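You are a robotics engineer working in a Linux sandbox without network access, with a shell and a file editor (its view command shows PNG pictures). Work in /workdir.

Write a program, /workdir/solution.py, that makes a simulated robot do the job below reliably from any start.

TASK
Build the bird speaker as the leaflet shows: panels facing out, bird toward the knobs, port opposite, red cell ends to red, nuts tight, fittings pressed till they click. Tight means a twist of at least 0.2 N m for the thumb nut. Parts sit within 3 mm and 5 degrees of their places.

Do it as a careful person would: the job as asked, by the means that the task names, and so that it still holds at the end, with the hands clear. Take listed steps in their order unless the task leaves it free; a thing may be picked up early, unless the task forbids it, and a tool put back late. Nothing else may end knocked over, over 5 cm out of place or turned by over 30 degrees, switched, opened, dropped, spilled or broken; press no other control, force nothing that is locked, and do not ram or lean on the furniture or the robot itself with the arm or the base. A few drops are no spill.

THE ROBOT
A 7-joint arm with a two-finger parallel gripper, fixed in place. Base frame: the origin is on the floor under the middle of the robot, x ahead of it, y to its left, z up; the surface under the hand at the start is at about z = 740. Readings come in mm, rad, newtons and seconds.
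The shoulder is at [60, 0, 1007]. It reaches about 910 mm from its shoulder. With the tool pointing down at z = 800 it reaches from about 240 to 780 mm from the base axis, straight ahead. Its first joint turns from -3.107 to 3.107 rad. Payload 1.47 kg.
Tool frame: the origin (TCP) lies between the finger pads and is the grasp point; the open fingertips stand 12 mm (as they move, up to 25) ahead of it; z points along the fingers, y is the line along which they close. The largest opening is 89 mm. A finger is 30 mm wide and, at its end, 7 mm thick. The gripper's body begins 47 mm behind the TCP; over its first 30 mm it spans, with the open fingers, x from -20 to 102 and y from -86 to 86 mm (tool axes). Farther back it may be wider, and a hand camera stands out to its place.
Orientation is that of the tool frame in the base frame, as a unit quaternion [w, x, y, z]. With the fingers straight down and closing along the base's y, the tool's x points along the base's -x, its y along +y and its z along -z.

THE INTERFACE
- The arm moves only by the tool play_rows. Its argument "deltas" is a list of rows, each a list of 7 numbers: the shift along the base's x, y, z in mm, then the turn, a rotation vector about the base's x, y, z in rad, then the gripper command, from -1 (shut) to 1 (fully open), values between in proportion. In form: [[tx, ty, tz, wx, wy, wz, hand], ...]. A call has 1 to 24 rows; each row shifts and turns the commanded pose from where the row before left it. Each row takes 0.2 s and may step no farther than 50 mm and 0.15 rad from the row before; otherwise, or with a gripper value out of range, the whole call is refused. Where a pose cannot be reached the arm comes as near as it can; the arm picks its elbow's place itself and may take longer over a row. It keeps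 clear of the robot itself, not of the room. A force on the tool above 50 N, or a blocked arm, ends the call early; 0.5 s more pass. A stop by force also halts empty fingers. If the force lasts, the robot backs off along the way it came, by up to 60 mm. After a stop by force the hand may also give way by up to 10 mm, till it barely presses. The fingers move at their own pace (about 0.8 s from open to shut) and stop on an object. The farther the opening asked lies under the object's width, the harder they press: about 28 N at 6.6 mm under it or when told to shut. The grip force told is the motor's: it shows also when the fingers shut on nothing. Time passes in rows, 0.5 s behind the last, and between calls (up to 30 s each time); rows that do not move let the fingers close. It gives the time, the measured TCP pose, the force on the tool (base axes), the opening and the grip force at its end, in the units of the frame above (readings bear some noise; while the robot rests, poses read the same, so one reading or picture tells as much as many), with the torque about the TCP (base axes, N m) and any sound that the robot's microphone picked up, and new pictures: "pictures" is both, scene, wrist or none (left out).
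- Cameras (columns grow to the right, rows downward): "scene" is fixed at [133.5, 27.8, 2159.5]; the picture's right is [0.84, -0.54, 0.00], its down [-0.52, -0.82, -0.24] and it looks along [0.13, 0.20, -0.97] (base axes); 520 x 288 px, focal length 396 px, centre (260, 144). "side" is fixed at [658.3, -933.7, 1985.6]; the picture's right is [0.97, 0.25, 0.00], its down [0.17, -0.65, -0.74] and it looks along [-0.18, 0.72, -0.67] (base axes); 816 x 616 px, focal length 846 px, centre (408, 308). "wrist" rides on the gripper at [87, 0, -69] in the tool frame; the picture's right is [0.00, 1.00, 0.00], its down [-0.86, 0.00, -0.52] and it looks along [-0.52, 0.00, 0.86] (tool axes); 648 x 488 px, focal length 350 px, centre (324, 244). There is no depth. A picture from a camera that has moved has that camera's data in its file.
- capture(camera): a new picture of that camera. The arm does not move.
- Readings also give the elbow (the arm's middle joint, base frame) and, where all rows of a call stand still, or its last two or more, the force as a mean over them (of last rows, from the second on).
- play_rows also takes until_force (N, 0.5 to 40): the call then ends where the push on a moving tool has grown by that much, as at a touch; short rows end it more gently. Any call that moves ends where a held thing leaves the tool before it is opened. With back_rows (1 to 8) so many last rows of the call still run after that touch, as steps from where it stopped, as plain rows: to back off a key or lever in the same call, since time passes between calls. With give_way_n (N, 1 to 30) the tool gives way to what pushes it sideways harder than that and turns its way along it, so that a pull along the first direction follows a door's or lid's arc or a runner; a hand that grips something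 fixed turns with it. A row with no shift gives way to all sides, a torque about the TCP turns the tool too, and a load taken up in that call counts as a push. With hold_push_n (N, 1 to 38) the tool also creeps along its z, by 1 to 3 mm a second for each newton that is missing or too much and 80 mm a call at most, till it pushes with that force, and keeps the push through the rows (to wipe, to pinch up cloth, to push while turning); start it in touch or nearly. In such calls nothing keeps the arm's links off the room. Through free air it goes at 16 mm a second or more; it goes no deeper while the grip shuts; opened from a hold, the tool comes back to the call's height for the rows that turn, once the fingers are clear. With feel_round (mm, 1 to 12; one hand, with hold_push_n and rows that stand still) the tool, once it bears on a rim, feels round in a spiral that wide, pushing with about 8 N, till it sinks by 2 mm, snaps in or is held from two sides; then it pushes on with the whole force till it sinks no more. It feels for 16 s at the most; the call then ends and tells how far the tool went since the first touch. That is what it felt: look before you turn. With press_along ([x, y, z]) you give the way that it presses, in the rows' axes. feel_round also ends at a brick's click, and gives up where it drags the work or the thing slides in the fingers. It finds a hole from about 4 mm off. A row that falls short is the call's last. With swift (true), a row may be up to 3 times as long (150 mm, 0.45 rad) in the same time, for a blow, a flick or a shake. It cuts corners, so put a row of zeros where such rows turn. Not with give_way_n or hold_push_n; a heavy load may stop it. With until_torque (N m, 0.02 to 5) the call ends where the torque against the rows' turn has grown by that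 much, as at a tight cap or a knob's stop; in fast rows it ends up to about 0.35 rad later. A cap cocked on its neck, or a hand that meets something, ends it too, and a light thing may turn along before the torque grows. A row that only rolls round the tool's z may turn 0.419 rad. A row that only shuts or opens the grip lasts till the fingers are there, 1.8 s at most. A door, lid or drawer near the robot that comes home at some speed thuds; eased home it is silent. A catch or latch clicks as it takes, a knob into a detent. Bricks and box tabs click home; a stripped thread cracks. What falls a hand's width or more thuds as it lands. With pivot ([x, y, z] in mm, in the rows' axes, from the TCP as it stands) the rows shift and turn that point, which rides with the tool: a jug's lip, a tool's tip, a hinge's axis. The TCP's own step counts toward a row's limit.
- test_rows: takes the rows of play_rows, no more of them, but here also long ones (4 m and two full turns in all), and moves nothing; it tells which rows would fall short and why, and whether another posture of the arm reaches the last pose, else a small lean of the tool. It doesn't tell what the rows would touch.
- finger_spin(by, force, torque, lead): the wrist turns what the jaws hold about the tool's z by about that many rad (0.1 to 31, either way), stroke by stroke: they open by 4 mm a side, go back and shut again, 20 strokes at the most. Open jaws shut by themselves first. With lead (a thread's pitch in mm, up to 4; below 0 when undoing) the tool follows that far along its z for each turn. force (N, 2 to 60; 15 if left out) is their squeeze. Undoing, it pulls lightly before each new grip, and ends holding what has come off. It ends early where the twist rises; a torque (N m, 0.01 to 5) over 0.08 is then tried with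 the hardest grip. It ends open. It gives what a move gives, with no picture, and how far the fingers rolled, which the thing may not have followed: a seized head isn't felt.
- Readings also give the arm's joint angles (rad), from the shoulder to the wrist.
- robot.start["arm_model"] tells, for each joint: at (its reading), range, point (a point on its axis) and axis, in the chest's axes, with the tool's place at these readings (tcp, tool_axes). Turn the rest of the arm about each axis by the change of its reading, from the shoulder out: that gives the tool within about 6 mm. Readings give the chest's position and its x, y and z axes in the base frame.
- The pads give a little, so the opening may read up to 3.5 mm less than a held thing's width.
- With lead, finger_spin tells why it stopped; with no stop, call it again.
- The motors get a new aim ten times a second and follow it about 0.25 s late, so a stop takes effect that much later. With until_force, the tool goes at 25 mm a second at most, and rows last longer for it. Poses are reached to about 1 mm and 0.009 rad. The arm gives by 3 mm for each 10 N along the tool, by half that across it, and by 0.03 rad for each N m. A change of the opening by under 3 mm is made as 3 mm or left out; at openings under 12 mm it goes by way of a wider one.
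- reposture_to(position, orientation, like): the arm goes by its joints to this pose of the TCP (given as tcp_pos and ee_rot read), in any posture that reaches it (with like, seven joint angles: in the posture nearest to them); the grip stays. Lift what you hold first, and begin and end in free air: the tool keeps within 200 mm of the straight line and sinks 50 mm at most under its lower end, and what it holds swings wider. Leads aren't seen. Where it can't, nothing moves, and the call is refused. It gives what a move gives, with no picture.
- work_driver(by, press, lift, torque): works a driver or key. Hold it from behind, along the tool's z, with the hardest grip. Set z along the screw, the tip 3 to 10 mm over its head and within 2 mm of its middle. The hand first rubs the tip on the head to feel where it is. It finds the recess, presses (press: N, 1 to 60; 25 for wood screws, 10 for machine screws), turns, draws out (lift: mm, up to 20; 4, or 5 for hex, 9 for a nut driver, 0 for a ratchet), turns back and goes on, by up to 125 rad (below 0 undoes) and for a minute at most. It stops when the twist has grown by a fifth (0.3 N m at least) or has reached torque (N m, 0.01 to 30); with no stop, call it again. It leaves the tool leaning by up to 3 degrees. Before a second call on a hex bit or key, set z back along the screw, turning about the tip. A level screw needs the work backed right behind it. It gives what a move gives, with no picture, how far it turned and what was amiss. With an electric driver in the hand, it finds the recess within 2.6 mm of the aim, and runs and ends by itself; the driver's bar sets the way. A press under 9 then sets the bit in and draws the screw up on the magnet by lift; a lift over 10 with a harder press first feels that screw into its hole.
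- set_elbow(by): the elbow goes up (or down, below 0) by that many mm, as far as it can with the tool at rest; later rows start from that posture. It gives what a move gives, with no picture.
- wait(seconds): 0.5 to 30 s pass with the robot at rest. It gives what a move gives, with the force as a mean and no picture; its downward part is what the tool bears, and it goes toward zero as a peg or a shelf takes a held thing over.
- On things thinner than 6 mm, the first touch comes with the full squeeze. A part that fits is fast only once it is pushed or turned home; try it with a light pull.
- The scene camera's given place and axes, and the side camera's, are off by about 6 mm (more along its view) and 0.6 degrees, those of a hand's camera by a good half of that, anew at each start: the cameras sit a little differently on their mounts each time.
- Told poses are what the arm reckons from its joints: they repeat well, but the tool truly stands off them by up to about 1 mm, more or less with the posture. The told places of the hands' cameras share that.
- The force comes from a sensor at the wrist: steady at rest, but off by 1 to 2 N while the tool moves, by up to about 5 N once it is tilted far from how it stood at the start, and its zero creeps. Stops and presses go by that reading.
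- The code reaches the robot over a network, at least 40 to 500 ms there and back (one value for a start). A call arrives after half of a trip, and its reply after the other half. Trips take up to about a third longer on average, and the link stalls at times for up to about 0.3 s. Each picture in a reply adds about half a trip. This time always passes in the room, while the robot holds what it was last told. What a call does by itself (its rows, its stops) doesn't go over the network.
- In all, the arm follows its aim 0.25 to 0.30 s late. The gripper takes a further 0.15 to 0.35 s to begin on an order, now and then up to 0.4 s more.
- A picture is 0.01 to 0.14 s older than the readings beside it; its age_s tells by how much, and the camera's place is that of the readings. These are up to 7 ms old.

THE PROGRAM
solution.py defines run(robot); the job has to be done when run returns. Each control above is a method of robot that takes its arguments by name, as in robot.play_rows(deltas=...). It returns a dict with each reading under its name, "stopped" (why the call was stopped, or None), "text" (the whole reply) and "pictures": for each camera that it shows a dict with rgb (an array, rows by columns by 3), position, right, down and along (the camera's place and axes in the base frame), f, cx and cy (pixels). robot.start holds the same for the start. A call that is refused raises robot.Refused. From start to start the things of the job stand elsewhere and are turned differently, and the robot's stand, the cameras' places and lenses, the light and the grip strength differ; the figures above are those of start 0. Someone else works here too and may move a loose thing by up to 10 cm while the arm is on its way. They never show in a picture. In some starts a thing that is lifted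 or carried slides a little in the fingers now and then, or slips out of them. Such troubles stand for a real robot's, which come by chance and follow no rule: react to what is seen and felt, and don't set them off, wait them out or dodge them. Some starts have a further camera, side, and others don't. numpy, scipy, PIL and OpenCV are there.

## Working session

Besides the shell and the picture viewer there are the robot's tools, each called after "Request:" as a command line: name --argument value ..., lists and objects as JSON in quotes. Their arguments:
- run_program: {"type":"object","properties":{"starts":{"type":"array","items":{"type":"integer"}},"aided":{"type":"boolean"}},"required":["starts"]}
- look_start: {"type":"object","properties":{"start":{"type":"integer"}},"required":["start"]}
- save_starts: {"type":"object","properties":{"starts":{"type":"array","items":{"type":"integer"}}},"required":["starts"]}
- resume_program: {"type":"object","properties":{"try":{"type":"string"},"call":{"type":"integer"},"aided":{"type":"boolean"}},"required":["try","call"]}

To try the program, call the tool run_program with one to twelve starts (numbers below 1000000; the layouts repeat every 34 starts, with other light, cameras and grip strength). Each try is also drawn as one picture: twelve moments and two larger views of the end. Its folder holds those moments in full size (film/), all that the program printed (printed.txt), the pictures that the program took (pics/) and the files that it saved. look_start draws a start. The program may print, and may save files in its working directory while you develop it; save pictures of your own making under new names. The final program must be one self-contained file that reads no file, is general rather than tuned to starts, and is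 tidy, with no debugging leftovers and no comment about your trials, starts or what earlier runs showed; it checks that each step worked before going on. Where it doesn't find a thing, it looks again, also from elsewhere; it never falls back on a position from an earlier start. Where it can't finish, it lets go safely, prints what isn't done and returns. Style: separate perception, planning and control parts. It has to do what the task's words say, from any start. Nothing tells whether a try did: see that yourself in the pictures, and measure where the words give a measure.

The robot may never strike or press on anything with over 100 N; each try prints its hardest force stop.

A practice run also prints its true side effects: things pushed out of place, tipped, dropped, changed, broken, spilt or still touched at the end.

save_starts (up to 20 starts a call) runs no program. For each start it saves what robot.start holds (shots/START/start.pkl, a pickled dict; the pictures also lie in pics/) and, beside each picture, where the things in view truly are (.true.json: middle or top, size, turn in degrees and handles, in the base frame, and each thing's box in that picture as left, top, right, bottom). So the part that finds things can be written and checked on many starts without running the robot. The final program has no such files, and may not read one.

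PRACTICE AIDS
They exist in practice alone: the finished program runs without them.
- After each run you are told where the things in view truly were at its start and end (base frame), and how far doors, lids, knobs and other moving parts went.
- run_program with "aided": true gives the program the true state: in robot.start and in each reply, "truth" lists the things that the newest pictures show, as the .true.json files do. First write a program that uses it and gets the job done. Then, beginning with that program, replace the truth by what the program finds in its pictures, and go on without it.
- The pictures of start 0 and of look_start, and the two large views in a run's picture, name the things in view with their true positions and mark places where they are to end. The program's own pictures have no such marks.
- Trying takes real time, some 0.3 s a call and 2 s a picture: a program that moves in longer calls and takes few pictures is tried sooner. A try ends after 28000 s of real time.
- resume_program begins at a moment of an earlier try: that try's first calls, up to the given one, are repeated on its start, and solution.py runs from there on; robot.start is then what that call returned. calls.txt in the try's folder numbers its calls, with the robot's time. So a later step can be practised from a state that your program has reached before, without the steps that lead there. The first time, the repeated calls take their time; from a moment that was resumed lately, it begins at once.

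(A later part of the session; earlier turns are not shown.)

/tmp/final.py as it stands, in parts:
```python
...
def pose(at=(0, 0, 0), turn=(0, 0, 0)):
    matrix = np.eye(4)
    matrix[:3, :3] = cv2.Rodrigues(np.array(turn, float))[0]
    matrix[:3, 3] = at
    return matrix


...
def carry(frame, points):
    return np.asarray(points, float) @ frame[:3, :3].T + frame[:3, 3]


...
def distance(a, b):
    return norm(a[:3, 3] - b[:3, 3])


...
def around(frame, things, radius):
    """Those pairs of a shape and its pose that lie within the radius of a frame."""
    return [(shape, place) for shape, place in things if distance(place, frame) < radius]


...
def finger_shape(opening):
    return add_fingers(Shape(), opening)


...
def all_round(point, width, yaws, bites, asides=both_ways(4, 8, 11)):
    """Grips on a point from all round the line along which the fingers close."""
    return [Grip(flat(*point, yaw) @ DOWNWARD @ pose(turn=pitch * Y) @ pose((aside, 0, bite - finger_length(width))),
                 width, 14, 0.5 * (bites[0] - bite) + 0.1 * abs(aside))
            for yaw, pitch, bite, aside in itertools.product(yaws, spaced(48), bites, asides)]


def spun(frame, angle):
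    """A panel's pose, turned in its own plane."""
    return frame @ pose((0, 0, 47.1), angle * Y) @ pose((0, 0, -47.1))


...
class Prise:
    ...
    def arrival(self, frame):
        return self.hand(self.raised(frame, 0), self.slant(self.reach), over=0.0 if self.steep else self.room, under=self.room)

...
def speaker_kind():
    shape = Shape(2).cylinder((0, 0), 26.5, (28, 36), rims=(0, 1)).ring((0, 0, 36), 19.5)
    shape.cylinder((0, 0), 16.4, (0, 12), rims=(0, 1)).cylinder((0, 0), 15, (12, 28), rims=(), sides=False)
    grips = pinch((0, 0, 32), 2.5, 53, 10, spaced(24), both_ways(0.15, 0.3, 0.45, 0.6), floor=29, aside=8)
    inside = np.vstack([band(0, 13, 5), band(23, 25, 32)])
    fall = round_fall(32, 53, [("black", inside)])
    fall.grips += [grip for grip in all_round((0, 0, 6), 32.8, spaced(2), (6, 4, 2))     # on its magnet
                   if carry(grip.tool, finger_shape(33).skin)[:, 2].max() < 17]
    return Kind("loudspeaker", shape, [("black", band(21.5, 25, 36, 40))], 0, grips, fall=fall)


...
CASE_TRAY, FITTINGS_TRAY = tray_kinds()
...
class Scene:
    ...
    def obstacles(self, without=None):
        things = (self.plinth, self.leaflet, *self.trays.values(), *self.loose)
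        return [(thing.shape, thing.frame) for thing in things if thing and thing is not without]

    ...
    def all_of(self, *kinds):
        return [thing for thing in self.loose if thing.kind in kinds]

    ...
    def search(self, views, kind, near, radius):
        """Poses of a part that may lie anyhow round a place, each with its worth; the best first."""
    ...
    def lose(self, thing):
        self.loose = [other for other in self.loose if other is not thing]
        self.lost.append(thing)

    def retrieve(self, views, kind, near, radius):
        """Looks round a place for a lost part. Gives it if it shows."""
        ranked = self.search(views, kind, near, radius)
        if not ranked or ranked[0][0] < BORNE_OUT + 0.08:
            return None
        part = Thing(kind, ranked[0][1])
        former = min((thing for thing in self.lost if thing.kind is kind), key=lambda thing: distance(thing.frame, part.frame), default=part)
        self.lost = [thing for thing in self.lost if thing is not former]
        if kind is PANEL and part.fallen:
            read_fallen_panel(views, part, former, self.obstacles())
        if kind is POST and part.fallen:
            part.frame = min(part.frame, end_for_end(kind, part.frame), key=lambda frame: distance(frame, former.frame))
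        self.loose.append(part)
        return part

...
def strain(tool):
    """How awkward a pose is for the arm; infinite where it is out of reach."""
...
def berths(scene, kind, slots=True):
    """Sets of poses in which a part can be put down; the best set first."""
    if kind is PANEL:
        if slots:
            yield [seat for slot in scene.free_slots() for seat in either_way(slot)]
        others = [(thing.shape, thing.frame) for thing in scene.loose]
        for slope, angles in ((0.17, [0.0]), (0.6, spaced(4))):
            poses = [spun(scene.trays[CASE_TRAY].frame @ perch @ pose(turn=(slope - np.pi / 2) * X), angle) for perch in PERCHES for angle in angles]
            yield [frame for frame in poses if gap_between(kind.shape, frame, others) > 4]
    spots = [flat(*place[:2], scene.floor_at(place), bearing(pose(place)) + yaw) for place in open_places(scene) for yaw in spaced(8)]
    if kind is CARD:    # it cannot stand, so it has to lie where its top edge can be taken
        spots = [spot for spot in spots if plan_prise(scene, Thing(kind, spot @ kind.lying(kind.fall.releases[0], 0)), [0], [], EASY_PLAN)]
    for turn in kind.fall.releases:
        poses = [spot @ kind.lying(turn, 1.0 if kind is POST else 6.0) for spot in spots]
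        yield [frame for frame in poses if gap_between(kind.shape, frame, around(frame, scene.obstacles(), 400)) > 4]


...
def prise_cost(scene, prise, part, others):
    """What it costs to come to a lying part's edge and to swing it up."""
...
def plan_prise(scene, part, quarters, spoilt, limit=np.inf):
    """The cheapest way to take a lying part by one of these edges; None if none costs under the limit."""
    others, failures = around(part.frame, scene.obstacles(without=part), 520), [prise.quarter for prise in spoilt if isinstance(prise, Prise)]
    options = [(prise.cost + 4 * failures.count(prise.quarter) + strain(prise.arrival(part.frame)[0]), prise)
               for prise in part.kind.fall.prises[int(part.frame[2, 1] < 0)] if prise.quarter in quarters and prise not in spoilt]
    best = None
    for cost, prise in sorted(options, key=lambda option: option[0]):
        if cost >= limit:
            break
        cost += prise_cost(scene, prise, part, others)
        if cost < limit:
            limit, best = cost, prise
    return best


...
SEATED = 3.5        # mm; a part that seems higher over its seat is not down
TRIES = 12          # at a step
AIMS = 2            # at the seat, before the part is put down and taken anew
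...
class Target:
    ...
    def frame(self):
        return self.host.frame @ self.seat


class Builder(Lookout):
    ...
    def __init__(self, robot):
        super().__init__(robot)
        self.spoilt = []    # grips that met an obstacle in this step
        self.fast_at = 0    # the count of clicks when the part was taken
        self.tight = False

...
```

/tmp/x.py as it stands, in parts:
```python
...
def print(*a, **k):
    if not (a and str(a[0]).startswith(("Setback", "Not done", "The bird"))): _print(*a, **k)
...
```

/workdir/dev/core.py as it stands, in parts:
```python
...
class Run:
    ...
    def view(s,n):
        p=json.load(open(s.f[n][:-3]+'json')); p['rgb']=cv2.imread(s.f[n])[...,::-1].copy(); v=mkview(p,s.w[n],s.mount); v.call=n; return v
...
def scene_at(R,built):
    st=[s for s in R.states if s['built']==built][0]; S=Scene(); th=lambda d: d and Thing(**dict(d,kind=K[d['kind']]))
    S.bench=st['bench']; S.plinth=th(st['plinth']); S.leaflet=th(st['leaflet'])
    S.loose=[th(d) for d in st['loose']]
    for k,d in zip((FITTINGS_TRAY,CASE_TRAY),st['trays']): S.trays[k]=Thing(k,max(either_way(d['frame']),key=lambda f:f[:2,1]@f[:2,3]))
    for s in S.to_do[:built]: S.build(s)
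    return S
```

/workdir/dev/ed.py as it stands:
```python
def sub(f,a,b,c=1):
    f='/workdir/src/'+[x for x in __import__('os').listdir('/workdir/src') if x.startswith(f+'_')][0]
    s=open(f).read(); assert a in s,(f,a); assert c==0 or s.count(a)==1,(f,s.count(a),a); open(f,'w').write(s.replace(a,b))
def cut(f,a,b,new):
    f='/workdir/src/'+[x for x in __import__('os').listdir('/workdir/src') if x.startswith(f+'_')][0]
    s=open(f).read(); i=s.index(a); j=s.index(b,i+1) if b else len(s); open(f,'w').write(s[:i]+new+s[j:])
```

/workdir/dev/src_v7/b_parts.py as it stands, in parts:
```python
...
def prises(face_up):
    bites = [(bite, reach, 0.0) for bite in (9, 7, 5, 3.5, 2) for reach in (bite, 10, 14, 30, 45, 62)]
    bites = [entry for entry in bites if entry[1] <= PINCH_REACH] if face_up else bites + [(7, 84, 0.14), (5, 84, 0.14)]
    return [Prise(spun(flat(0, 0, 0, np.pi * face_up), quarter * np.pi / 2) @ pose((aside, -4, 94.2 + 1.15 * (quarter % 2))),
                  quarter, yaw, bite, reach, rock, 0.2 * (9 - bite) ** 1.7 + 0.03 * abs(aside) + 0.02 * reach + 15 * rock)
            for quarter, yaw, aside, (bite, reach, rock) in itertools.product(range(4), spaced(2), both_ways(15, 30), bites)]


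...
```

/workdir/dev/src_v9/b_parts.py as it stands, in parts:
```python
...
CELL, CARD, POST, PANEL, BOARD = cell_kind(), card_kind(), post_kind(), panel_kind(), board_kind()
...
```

View /workdir/v/m.png

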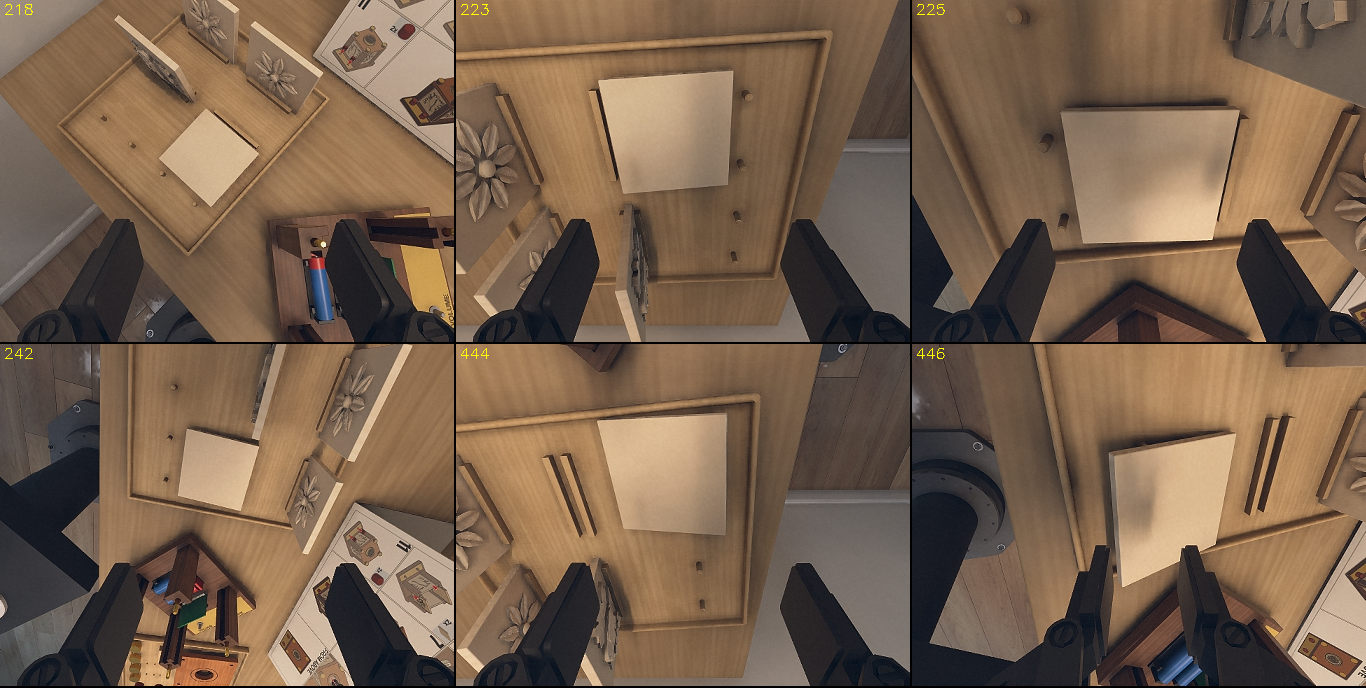

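```bash
cd /workdir; cat > /tmp/k.py <<'E'
import glob,re,collections
C=collections.defaultdict(list)
for d in sorted(glob.glob('/workdir/runs/0[345]*')):
    try: L=open(d+'/log.txt').read().split('\n')
    except Exception: continue
    cur=None; face=None
    for i,l in enumerate(L):
        m=re.search(r'DROPPED panel (\w+)',l)
        if m: face=m[1]
        m=re.search(r' prise ([\d.]+) \((\d), ([\d.]+), ([\d.]+), ([\d.]+)\)',l)
        if m: cur=m.groups(); pre=None
        m=re.search(r'preload (\S+)',l)
        if m: pre=float(m[1])
        if ' swung ' in l and cur:
            ok='SETBACK' not in L[i+2]
            C[(float(cur[4]),float(cur[3]),float(cur[2]))].append((ok,d[-13:].split('/')[-1],(face or '?')[0],pre,float(cur[0]))); cur=None
for k in sorted(C): print(k,sum(x[0] for x in C[k]),'/',len(C[k]))
for k in sorted(C):
    if k[0]: print(k,[(int(x[0]),x[1][:3],x[2],x[3]) for x in C[k]])
E
python3 /tmp/k.py
```

```text
(0.0, 8.0, 3.5) 4 / 4
(0.0, 11.0, 7.0) 1 / 1
(0.0, 14.0, 7.0) 3 / 3
(0.0, 30.0, 7.0) 1 / 1
(0.0, 30.0, 9.0) 2 / 2
(0.1, 78.0, 5.0) 0 / 2
(0.1, 78.0, 7.0) 1 / 2
(0.14, 84.0, 5.0) 0 / 2
(0.14, 84.0, 7.0) 5 / 17
(0.1, 78.0, 5.0) [(0, '038', '?', 0.63), (0, '038', '?', 1.05)]
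(0.1, 78.0, 7.0) [(1, '037', '?', 0.09), (0, '038', '?', 0.93)]
(0.14, 84.0, 5.0) [(0, '051', 'p', 0.99), (0, '051', 'p', 7.91)]
(0.14, 84.0, 7.0) [(1, '039', '?', 5.41), (1, '039', '?', 6.33), (0, '039', '?', 7.97), (0, '039', '?', -0.22), (0, '039', '?', 7.25), (1, '040', '?', 9.81), (1, '040', '?', 9.86), (0, '051', 'p', 2.62), (0, '051', 'p', 5.19), (0, '051', 'p', 6.47), (0, '051', 'p', 0.19), (0, '051', 'p', 7.51), (0, '051', 'p', 6.04), (0, '051', 'p', -3.08), (0, '051', 'b', 2.54), (0, '051', 'b', 4.56), (1, '051', 'b', 10.06)]
```

```bash
cd /workdir; cat > /tmp/k.py <<'E'
exec(open('/workdir/dev/core.py').read())
for name,built,calls,near in (('051_start105',7,(221,223,224,218),(96,593,759)),('051_start105',7,(246,247,249,243),(102,599,760)),('051_start105',7,(319,320,322,316),(113,570,758)),('051_start111',8,(291,292,294,288),(21,677,758))):
    R=Run(name); S=scene_at(R,built)
    near=np.array(near,float)
    p=min(S.all_of(PANEL),key=lambda t:(t.face!=('port' if built==7 else 'bird'),distance(t.frame,pose(near)))); S.lose(p)
    V=[R.view(min(k for k in R.f if k>=n)) for n in calls]
    part=S.retrieve(V,PANEL,near,45)
    print(name,[v.call for v in V],part.face,part.middle,np.degrees(np.arcsin(part.frame[2,[0,2]])),S.bench)
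    others=around(part.frame,S.obstacles(without=part),520)
    best={}
    for pr in part.kind.fall.prises[int(part.frame[2,1]<0)]:
        c=pr.cost+strain(pr.arrival(part.frame)[0])
        if np.isfinite(c): c+=prise_cost(S,pr,part,others)
        k=(pr.quarter,pr.bite,pr.reach)
        if c<best.get(k,np.inf): best[k]=c
    print('  edge gaps',[round(carry(spun(part.frame,q*np.pi/2),(0,-4,94.2))[2]-S.bench-6,1) for q in range(4)])
    print('  ',[(k,round(c,1)) for k,c in sorted(best.items(),key=lambda e:e[1])[:14]])
E
python3 /tmp/k.py 2>&1 | sed 's/np.float64//g'
```

```text
051_start105 [221, 223, 224, 218]  [ 64.694 558.477 755.627] [ 0.023 -4.326] 740.3954104199155
  edge gaps [(1.7), (5.3), (8.8), (5.2)]
   [((0, 7, 84), (5.6)), ((3, 7, 84), (5.6)), ((3, 5, 84), (6.0)), ((0, 5, 84), (7.0)), ((2, 5, 84), (8.0)), ((3, 2, 62), (12.3)), ((2, 7, 84), (15.8))]
051_start105 [246, 248, 249, 243]  [ 70.696 564.72  755.628] [-0.068 -5.304] 740.3954104199155
  edge gaps [(0.9), (5.2), (9.6), (5.3)]
   [((3, 7, 84), (5.6)), ((0, 7, 84), (6.2)), ((3, 5, 84), (6.7)), ((0, 5, 84), (6.9)), ((2, 5, 84), (7.7)), ((3, 2, 62), (14.3))]
051_start105 [319, 321, 322, 316]  [ 83.711 534.25  755.118] [-0.114 -4.002] 740.3954104199155
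  edge gaps [(1.4), (4.6), (8.0), (4.8)]
   [((0, 7, 84), (6.5)), ((3, 7, 84), (6.9)), ((2, 7, 84), (7.3)), ((0, 5, 84), (8.0)), ((3, 5, 84), (8.4)), ((2, 5, 84), (8.6)), ((3, 2, 62), (9.4)), ((3, 2, 45), (10.6))]
051_start111 [291, 293, 294, 288] bird [-11.597 644.021 756.777] [ 0.231 -1.505] 739.916924160059
  edge gaps [(5.6), (7.1), (8.1), (6.7)]
   [((1, 7, 84), (4.5)), ((0, 7, 84), (5.7)), ((1, 5, 84), (6.0)), ((1, 3.5, 62), (6.9)), ((0, 5, 84), (7.2)), ((1, 3.5, 45), (7.2)), ((1, 2, 45), (7.6)), ((1, 2, 62), (7.6)), ((1, 2, 30), (8.1)), ((0, 2, 62), (8.5)), ((0, 2, 45), (8.6))]
```

```bash
cd /workdir/dev; cat > /tmp/e.py <<'E'
from ed import *
sub('i',"TRIES = 12 ","TRIES = 20 ")
sub('b',"all_round((0, 0, 6), 32.8,","all_round((0, 0, 6), 33.6,")
sub('b',"finger_shape(33)","finger_shape(34)")
sub('e',"""        former = min((thing for thing in self.lost if thing.kind is kind), key=lambda thing: distance(thing.frame, part.frame), default=part)
""","""        former = min((thing for thing in self.lost if thing.kind is kind),
                     key=lambda thing: distance(thing.frame, part.frame), default=part)
""")
sub('f',"""            poses = [spun(scene.trays[CASE_TRAY].frame @ perch @ pose(turn=(slope - np.pi / 2) * X), angle) for perch in PERCHES for angle in angles]
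""","""            poses = [spun(scene.trays[CASE_TRAY].frame @ perch @ pose(turn=(slope - np.pi / 2) * X), angle)
                     for perch in PERCHES for angle in angles]
""")
sub('f',"""    others, failures = around(part.frame, scene.obstacles(without=part), 520), [prise.quarter for prise in spoilt if isinstance(prise, Prise)]
""","""    others = around(part.frame, scene.obstacles(without=part), 520)
    failures = [prise.quarter for prise in spoilt if isinstance(prise, Prise)]
""")
sub('i',"self.spoilt = []    # grips that met an obstacle in this step","self.spoilt = []    # grips and prises that have failed in this step")
E
PYTHONPATH=. python3 /tmp/e.py; cd ..; rm -rf dev/src_v10; cp -r src dev/src_v10; python3 dev/final.py; cp solution.py dev/final_v10.py; grep -n "open(\|pickle\|traceback\|truth\|start [0-9]\|note(\|show(" solution.py; grep -n "#" solution.py | grep -v "=====" | cut -c1-170 | head -90
```

```text
undefined set()
unused {'__post_init__', '_'}
unread attrs set()
lines 2674 longest 139 over 140: 0
26:# Geometry: poses are 4 x 4 matrices, lengths are mm and angles are rad
261:# The kit and the hand: shapes, colours, grips and places
266:DECK, POCKET, BOX_TOP = 24.0, 19.0, 129.0   # heights above the bench
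268:SLOTS = [flat(x, y, TRAY_FLOOR) for y in (15, 100) for x in (-60, 60)]          # the panels', in their tray's frame
269:PERCHES = [flat(x, -21, TRAY_FLOOR + 4, np.pi) for x in (-60, 0, 60)]           # a panel's foot as it lies on the posts' pegs
270:SLOT_LEAN = 0.14                            # so far a panel can lean in its slot
271:PINCH_REACH = 14.0                          # a fingertip so near a panel's edge pinches it without sliding off
272:THREAD, THREAD_PITCH = 5.5, 1.0             # a nut takes hold so far above its seat
273:ALONG_X = pose(turn=(0, np.pi / 2, 0))      # lays a cylinder's axis along x
277:WRIST = 247.0                               # so far behind the TCP the wrist stands out to one side
279:# Colours against the bench's wood, as spans of log red, log red/green and log green/blue.
339:    tool: np.ndarray    # the tool's pose in the part's frame
341:    room: float         # how much wider the fingers come
343:    tip: float = 0.0    # as they shut, the fingers tip the part by so much about its foot
344:    light: bool = False         # on a low relief, which a hard grip would squeeze out
345:    makeshift: bool = False     # the part may hang askew, or a finger may bear on its relief
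448:    edge: np.ndarray    # in the part's frame: on the edge's lower corner, y off the upper face, z outward
449:    yaw: float          # 0 or a half turn of the hand
450:    bite: float         # how far the lower finger reaches past the corner
451:    reach: float        # how far from the edge the upper fingertip lands
453:    length: float       # from this edge to the opposite one
454:    room: float         # between each finger and the part, as they come
455:    quarter: int = 0    # the quarter turns from the part's top to this edge
456:    rock: float = 0.0   # the upper finger rocks a panel on its relief by so much, which raises the edge
515:    paint: list         # colours that it shows from any side
516:    turns: list         # the ways in which it may lie
517:    rests: list         # those in which it lies on a level floor, other than upright
518:    releases: list      # those in which it may be let go, the best first
520:    mark: tuple = None  # two sets of points on one of its ends, and how far their colours differ at least
521:    prises: tuple = ((), ())    # as it lies on its face, and on its back
528:    paint: list                     # pairs of a colour and points that show it
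529:    symmetry: int                   # it looks the same this often in a turn about its z; 0 if round
532:    stands: float = TRAY_FLOOR      # its height above the bench in the tray
533:    leans: tuple = (0.0, 0.0)       # how far it may lean there, about its x and y
534:    guises: int = 1                 # so many turns about its z are told apart by edges, not by colour
535:    telltale: Shape = None          # the edges that tell them apart
536:    snug: float = 0.0               # the push that it takes to enter its seat
579:    shape.hull([(x, y, z) for x in (-210, 210) for y, z in ((5, 0), (150, 0), (150, 255))])     # its stand
708:    fall.grips += [grip for grip in all_round((0, 0, 6), 33.6, spaced(2), (6, 4, 2))     # on its magnet
737:HOLDER_END = patch((34, 36.5), (-7, 7), (5.8, 5.8))     # the wall at a seated cell's red end
744:    seat: np.ndarray    # the part's pose in the plinth's frame
745:    mouth: float        # how far above the seat it meets what guides it
747:    catch: float = 0.0  # from this height over the seat it has to be pressed or screwed home
767:# Perception: fitting shapes to pictures
789:        self.carried = []       # shapes that ride with the tool and hide the bench, with their poses in it
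872:    keep[keep] = ~shape.hides(eye, points[keep] - 50 * rays[keep], 1.0)     # edges that merge with nearer ones
929:    support: float      # the share of the visible edges that the pictures confirm
968:# Perception: finding things
971:PLAIN_BACK = 0.022  # a panel's back shows less relief than this
972:UPRIGHT = 0.3       # a part that leans less is taken as it stands
1197:# Perception: what is known of the bench
1200:BORNE_OUT = 0.42    # the least merit of a fit that is believed
1201:CLEAR_EDGES = 0.55  # with so much support a part is believed even where shadow or sheen hides its colour
1209:    shape: Shape = None     # with all that is built on it
1237:        self.lost = []      # parts as they were last known
1492:# Planning: what the arm can reach, where it can pass and how it takes a part
1498:HEADROOM = 162.0    # above this height over the bench the way is free
1499:EASY_PLAN = 8.0     # a plan that costs more comes close to an obstacle or to the end of the reach
1500:BRUSH = 1.5         # the hand's shape is drawn so much too large
1700:    if kind is CARD:    # it cannot stand, so it has to lie where its top edge can be taken
1805:# Control: the arm and the gripper
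1814:        self.place = place  # where loose parts may have moved
1815:        self.host = host    # a tray that may have slid
1827:        self.hitch = None   # why the last move ended early
1984:# Control: looking about
1992:    held: np.ndarray    # the part's pose in the tool's frame
1993:    tries: int = 0      # how often it has been aimed at its seat
1994:    slotted: int = 0    # and at a slot in its tray
2082:        except Setback:     # the arm may be in its own way
2157:# Control: the job
2160:NUT_TWIST = 0.3     # N m; tight is 0.2
2161:FIRM_PUSH = 43.0    # N
2162:SEATED = 3.5        # mm; a part that seems higher over its seat is not down
2163:TRIES = 20          # at a step
2164:AIMS = 2            # at the seat, before the part is put down and taken anew
2169:    host: Thing         # the plinth or a tray
2184:        self.spoilt = []    # grips and prises that have failed in this step
2185:        self.fast_at = 0    # the count of clicks when the part was taken
2429:        if abs(arm.tool[2, 1]) > 0.5:   # one finger is under the part
```

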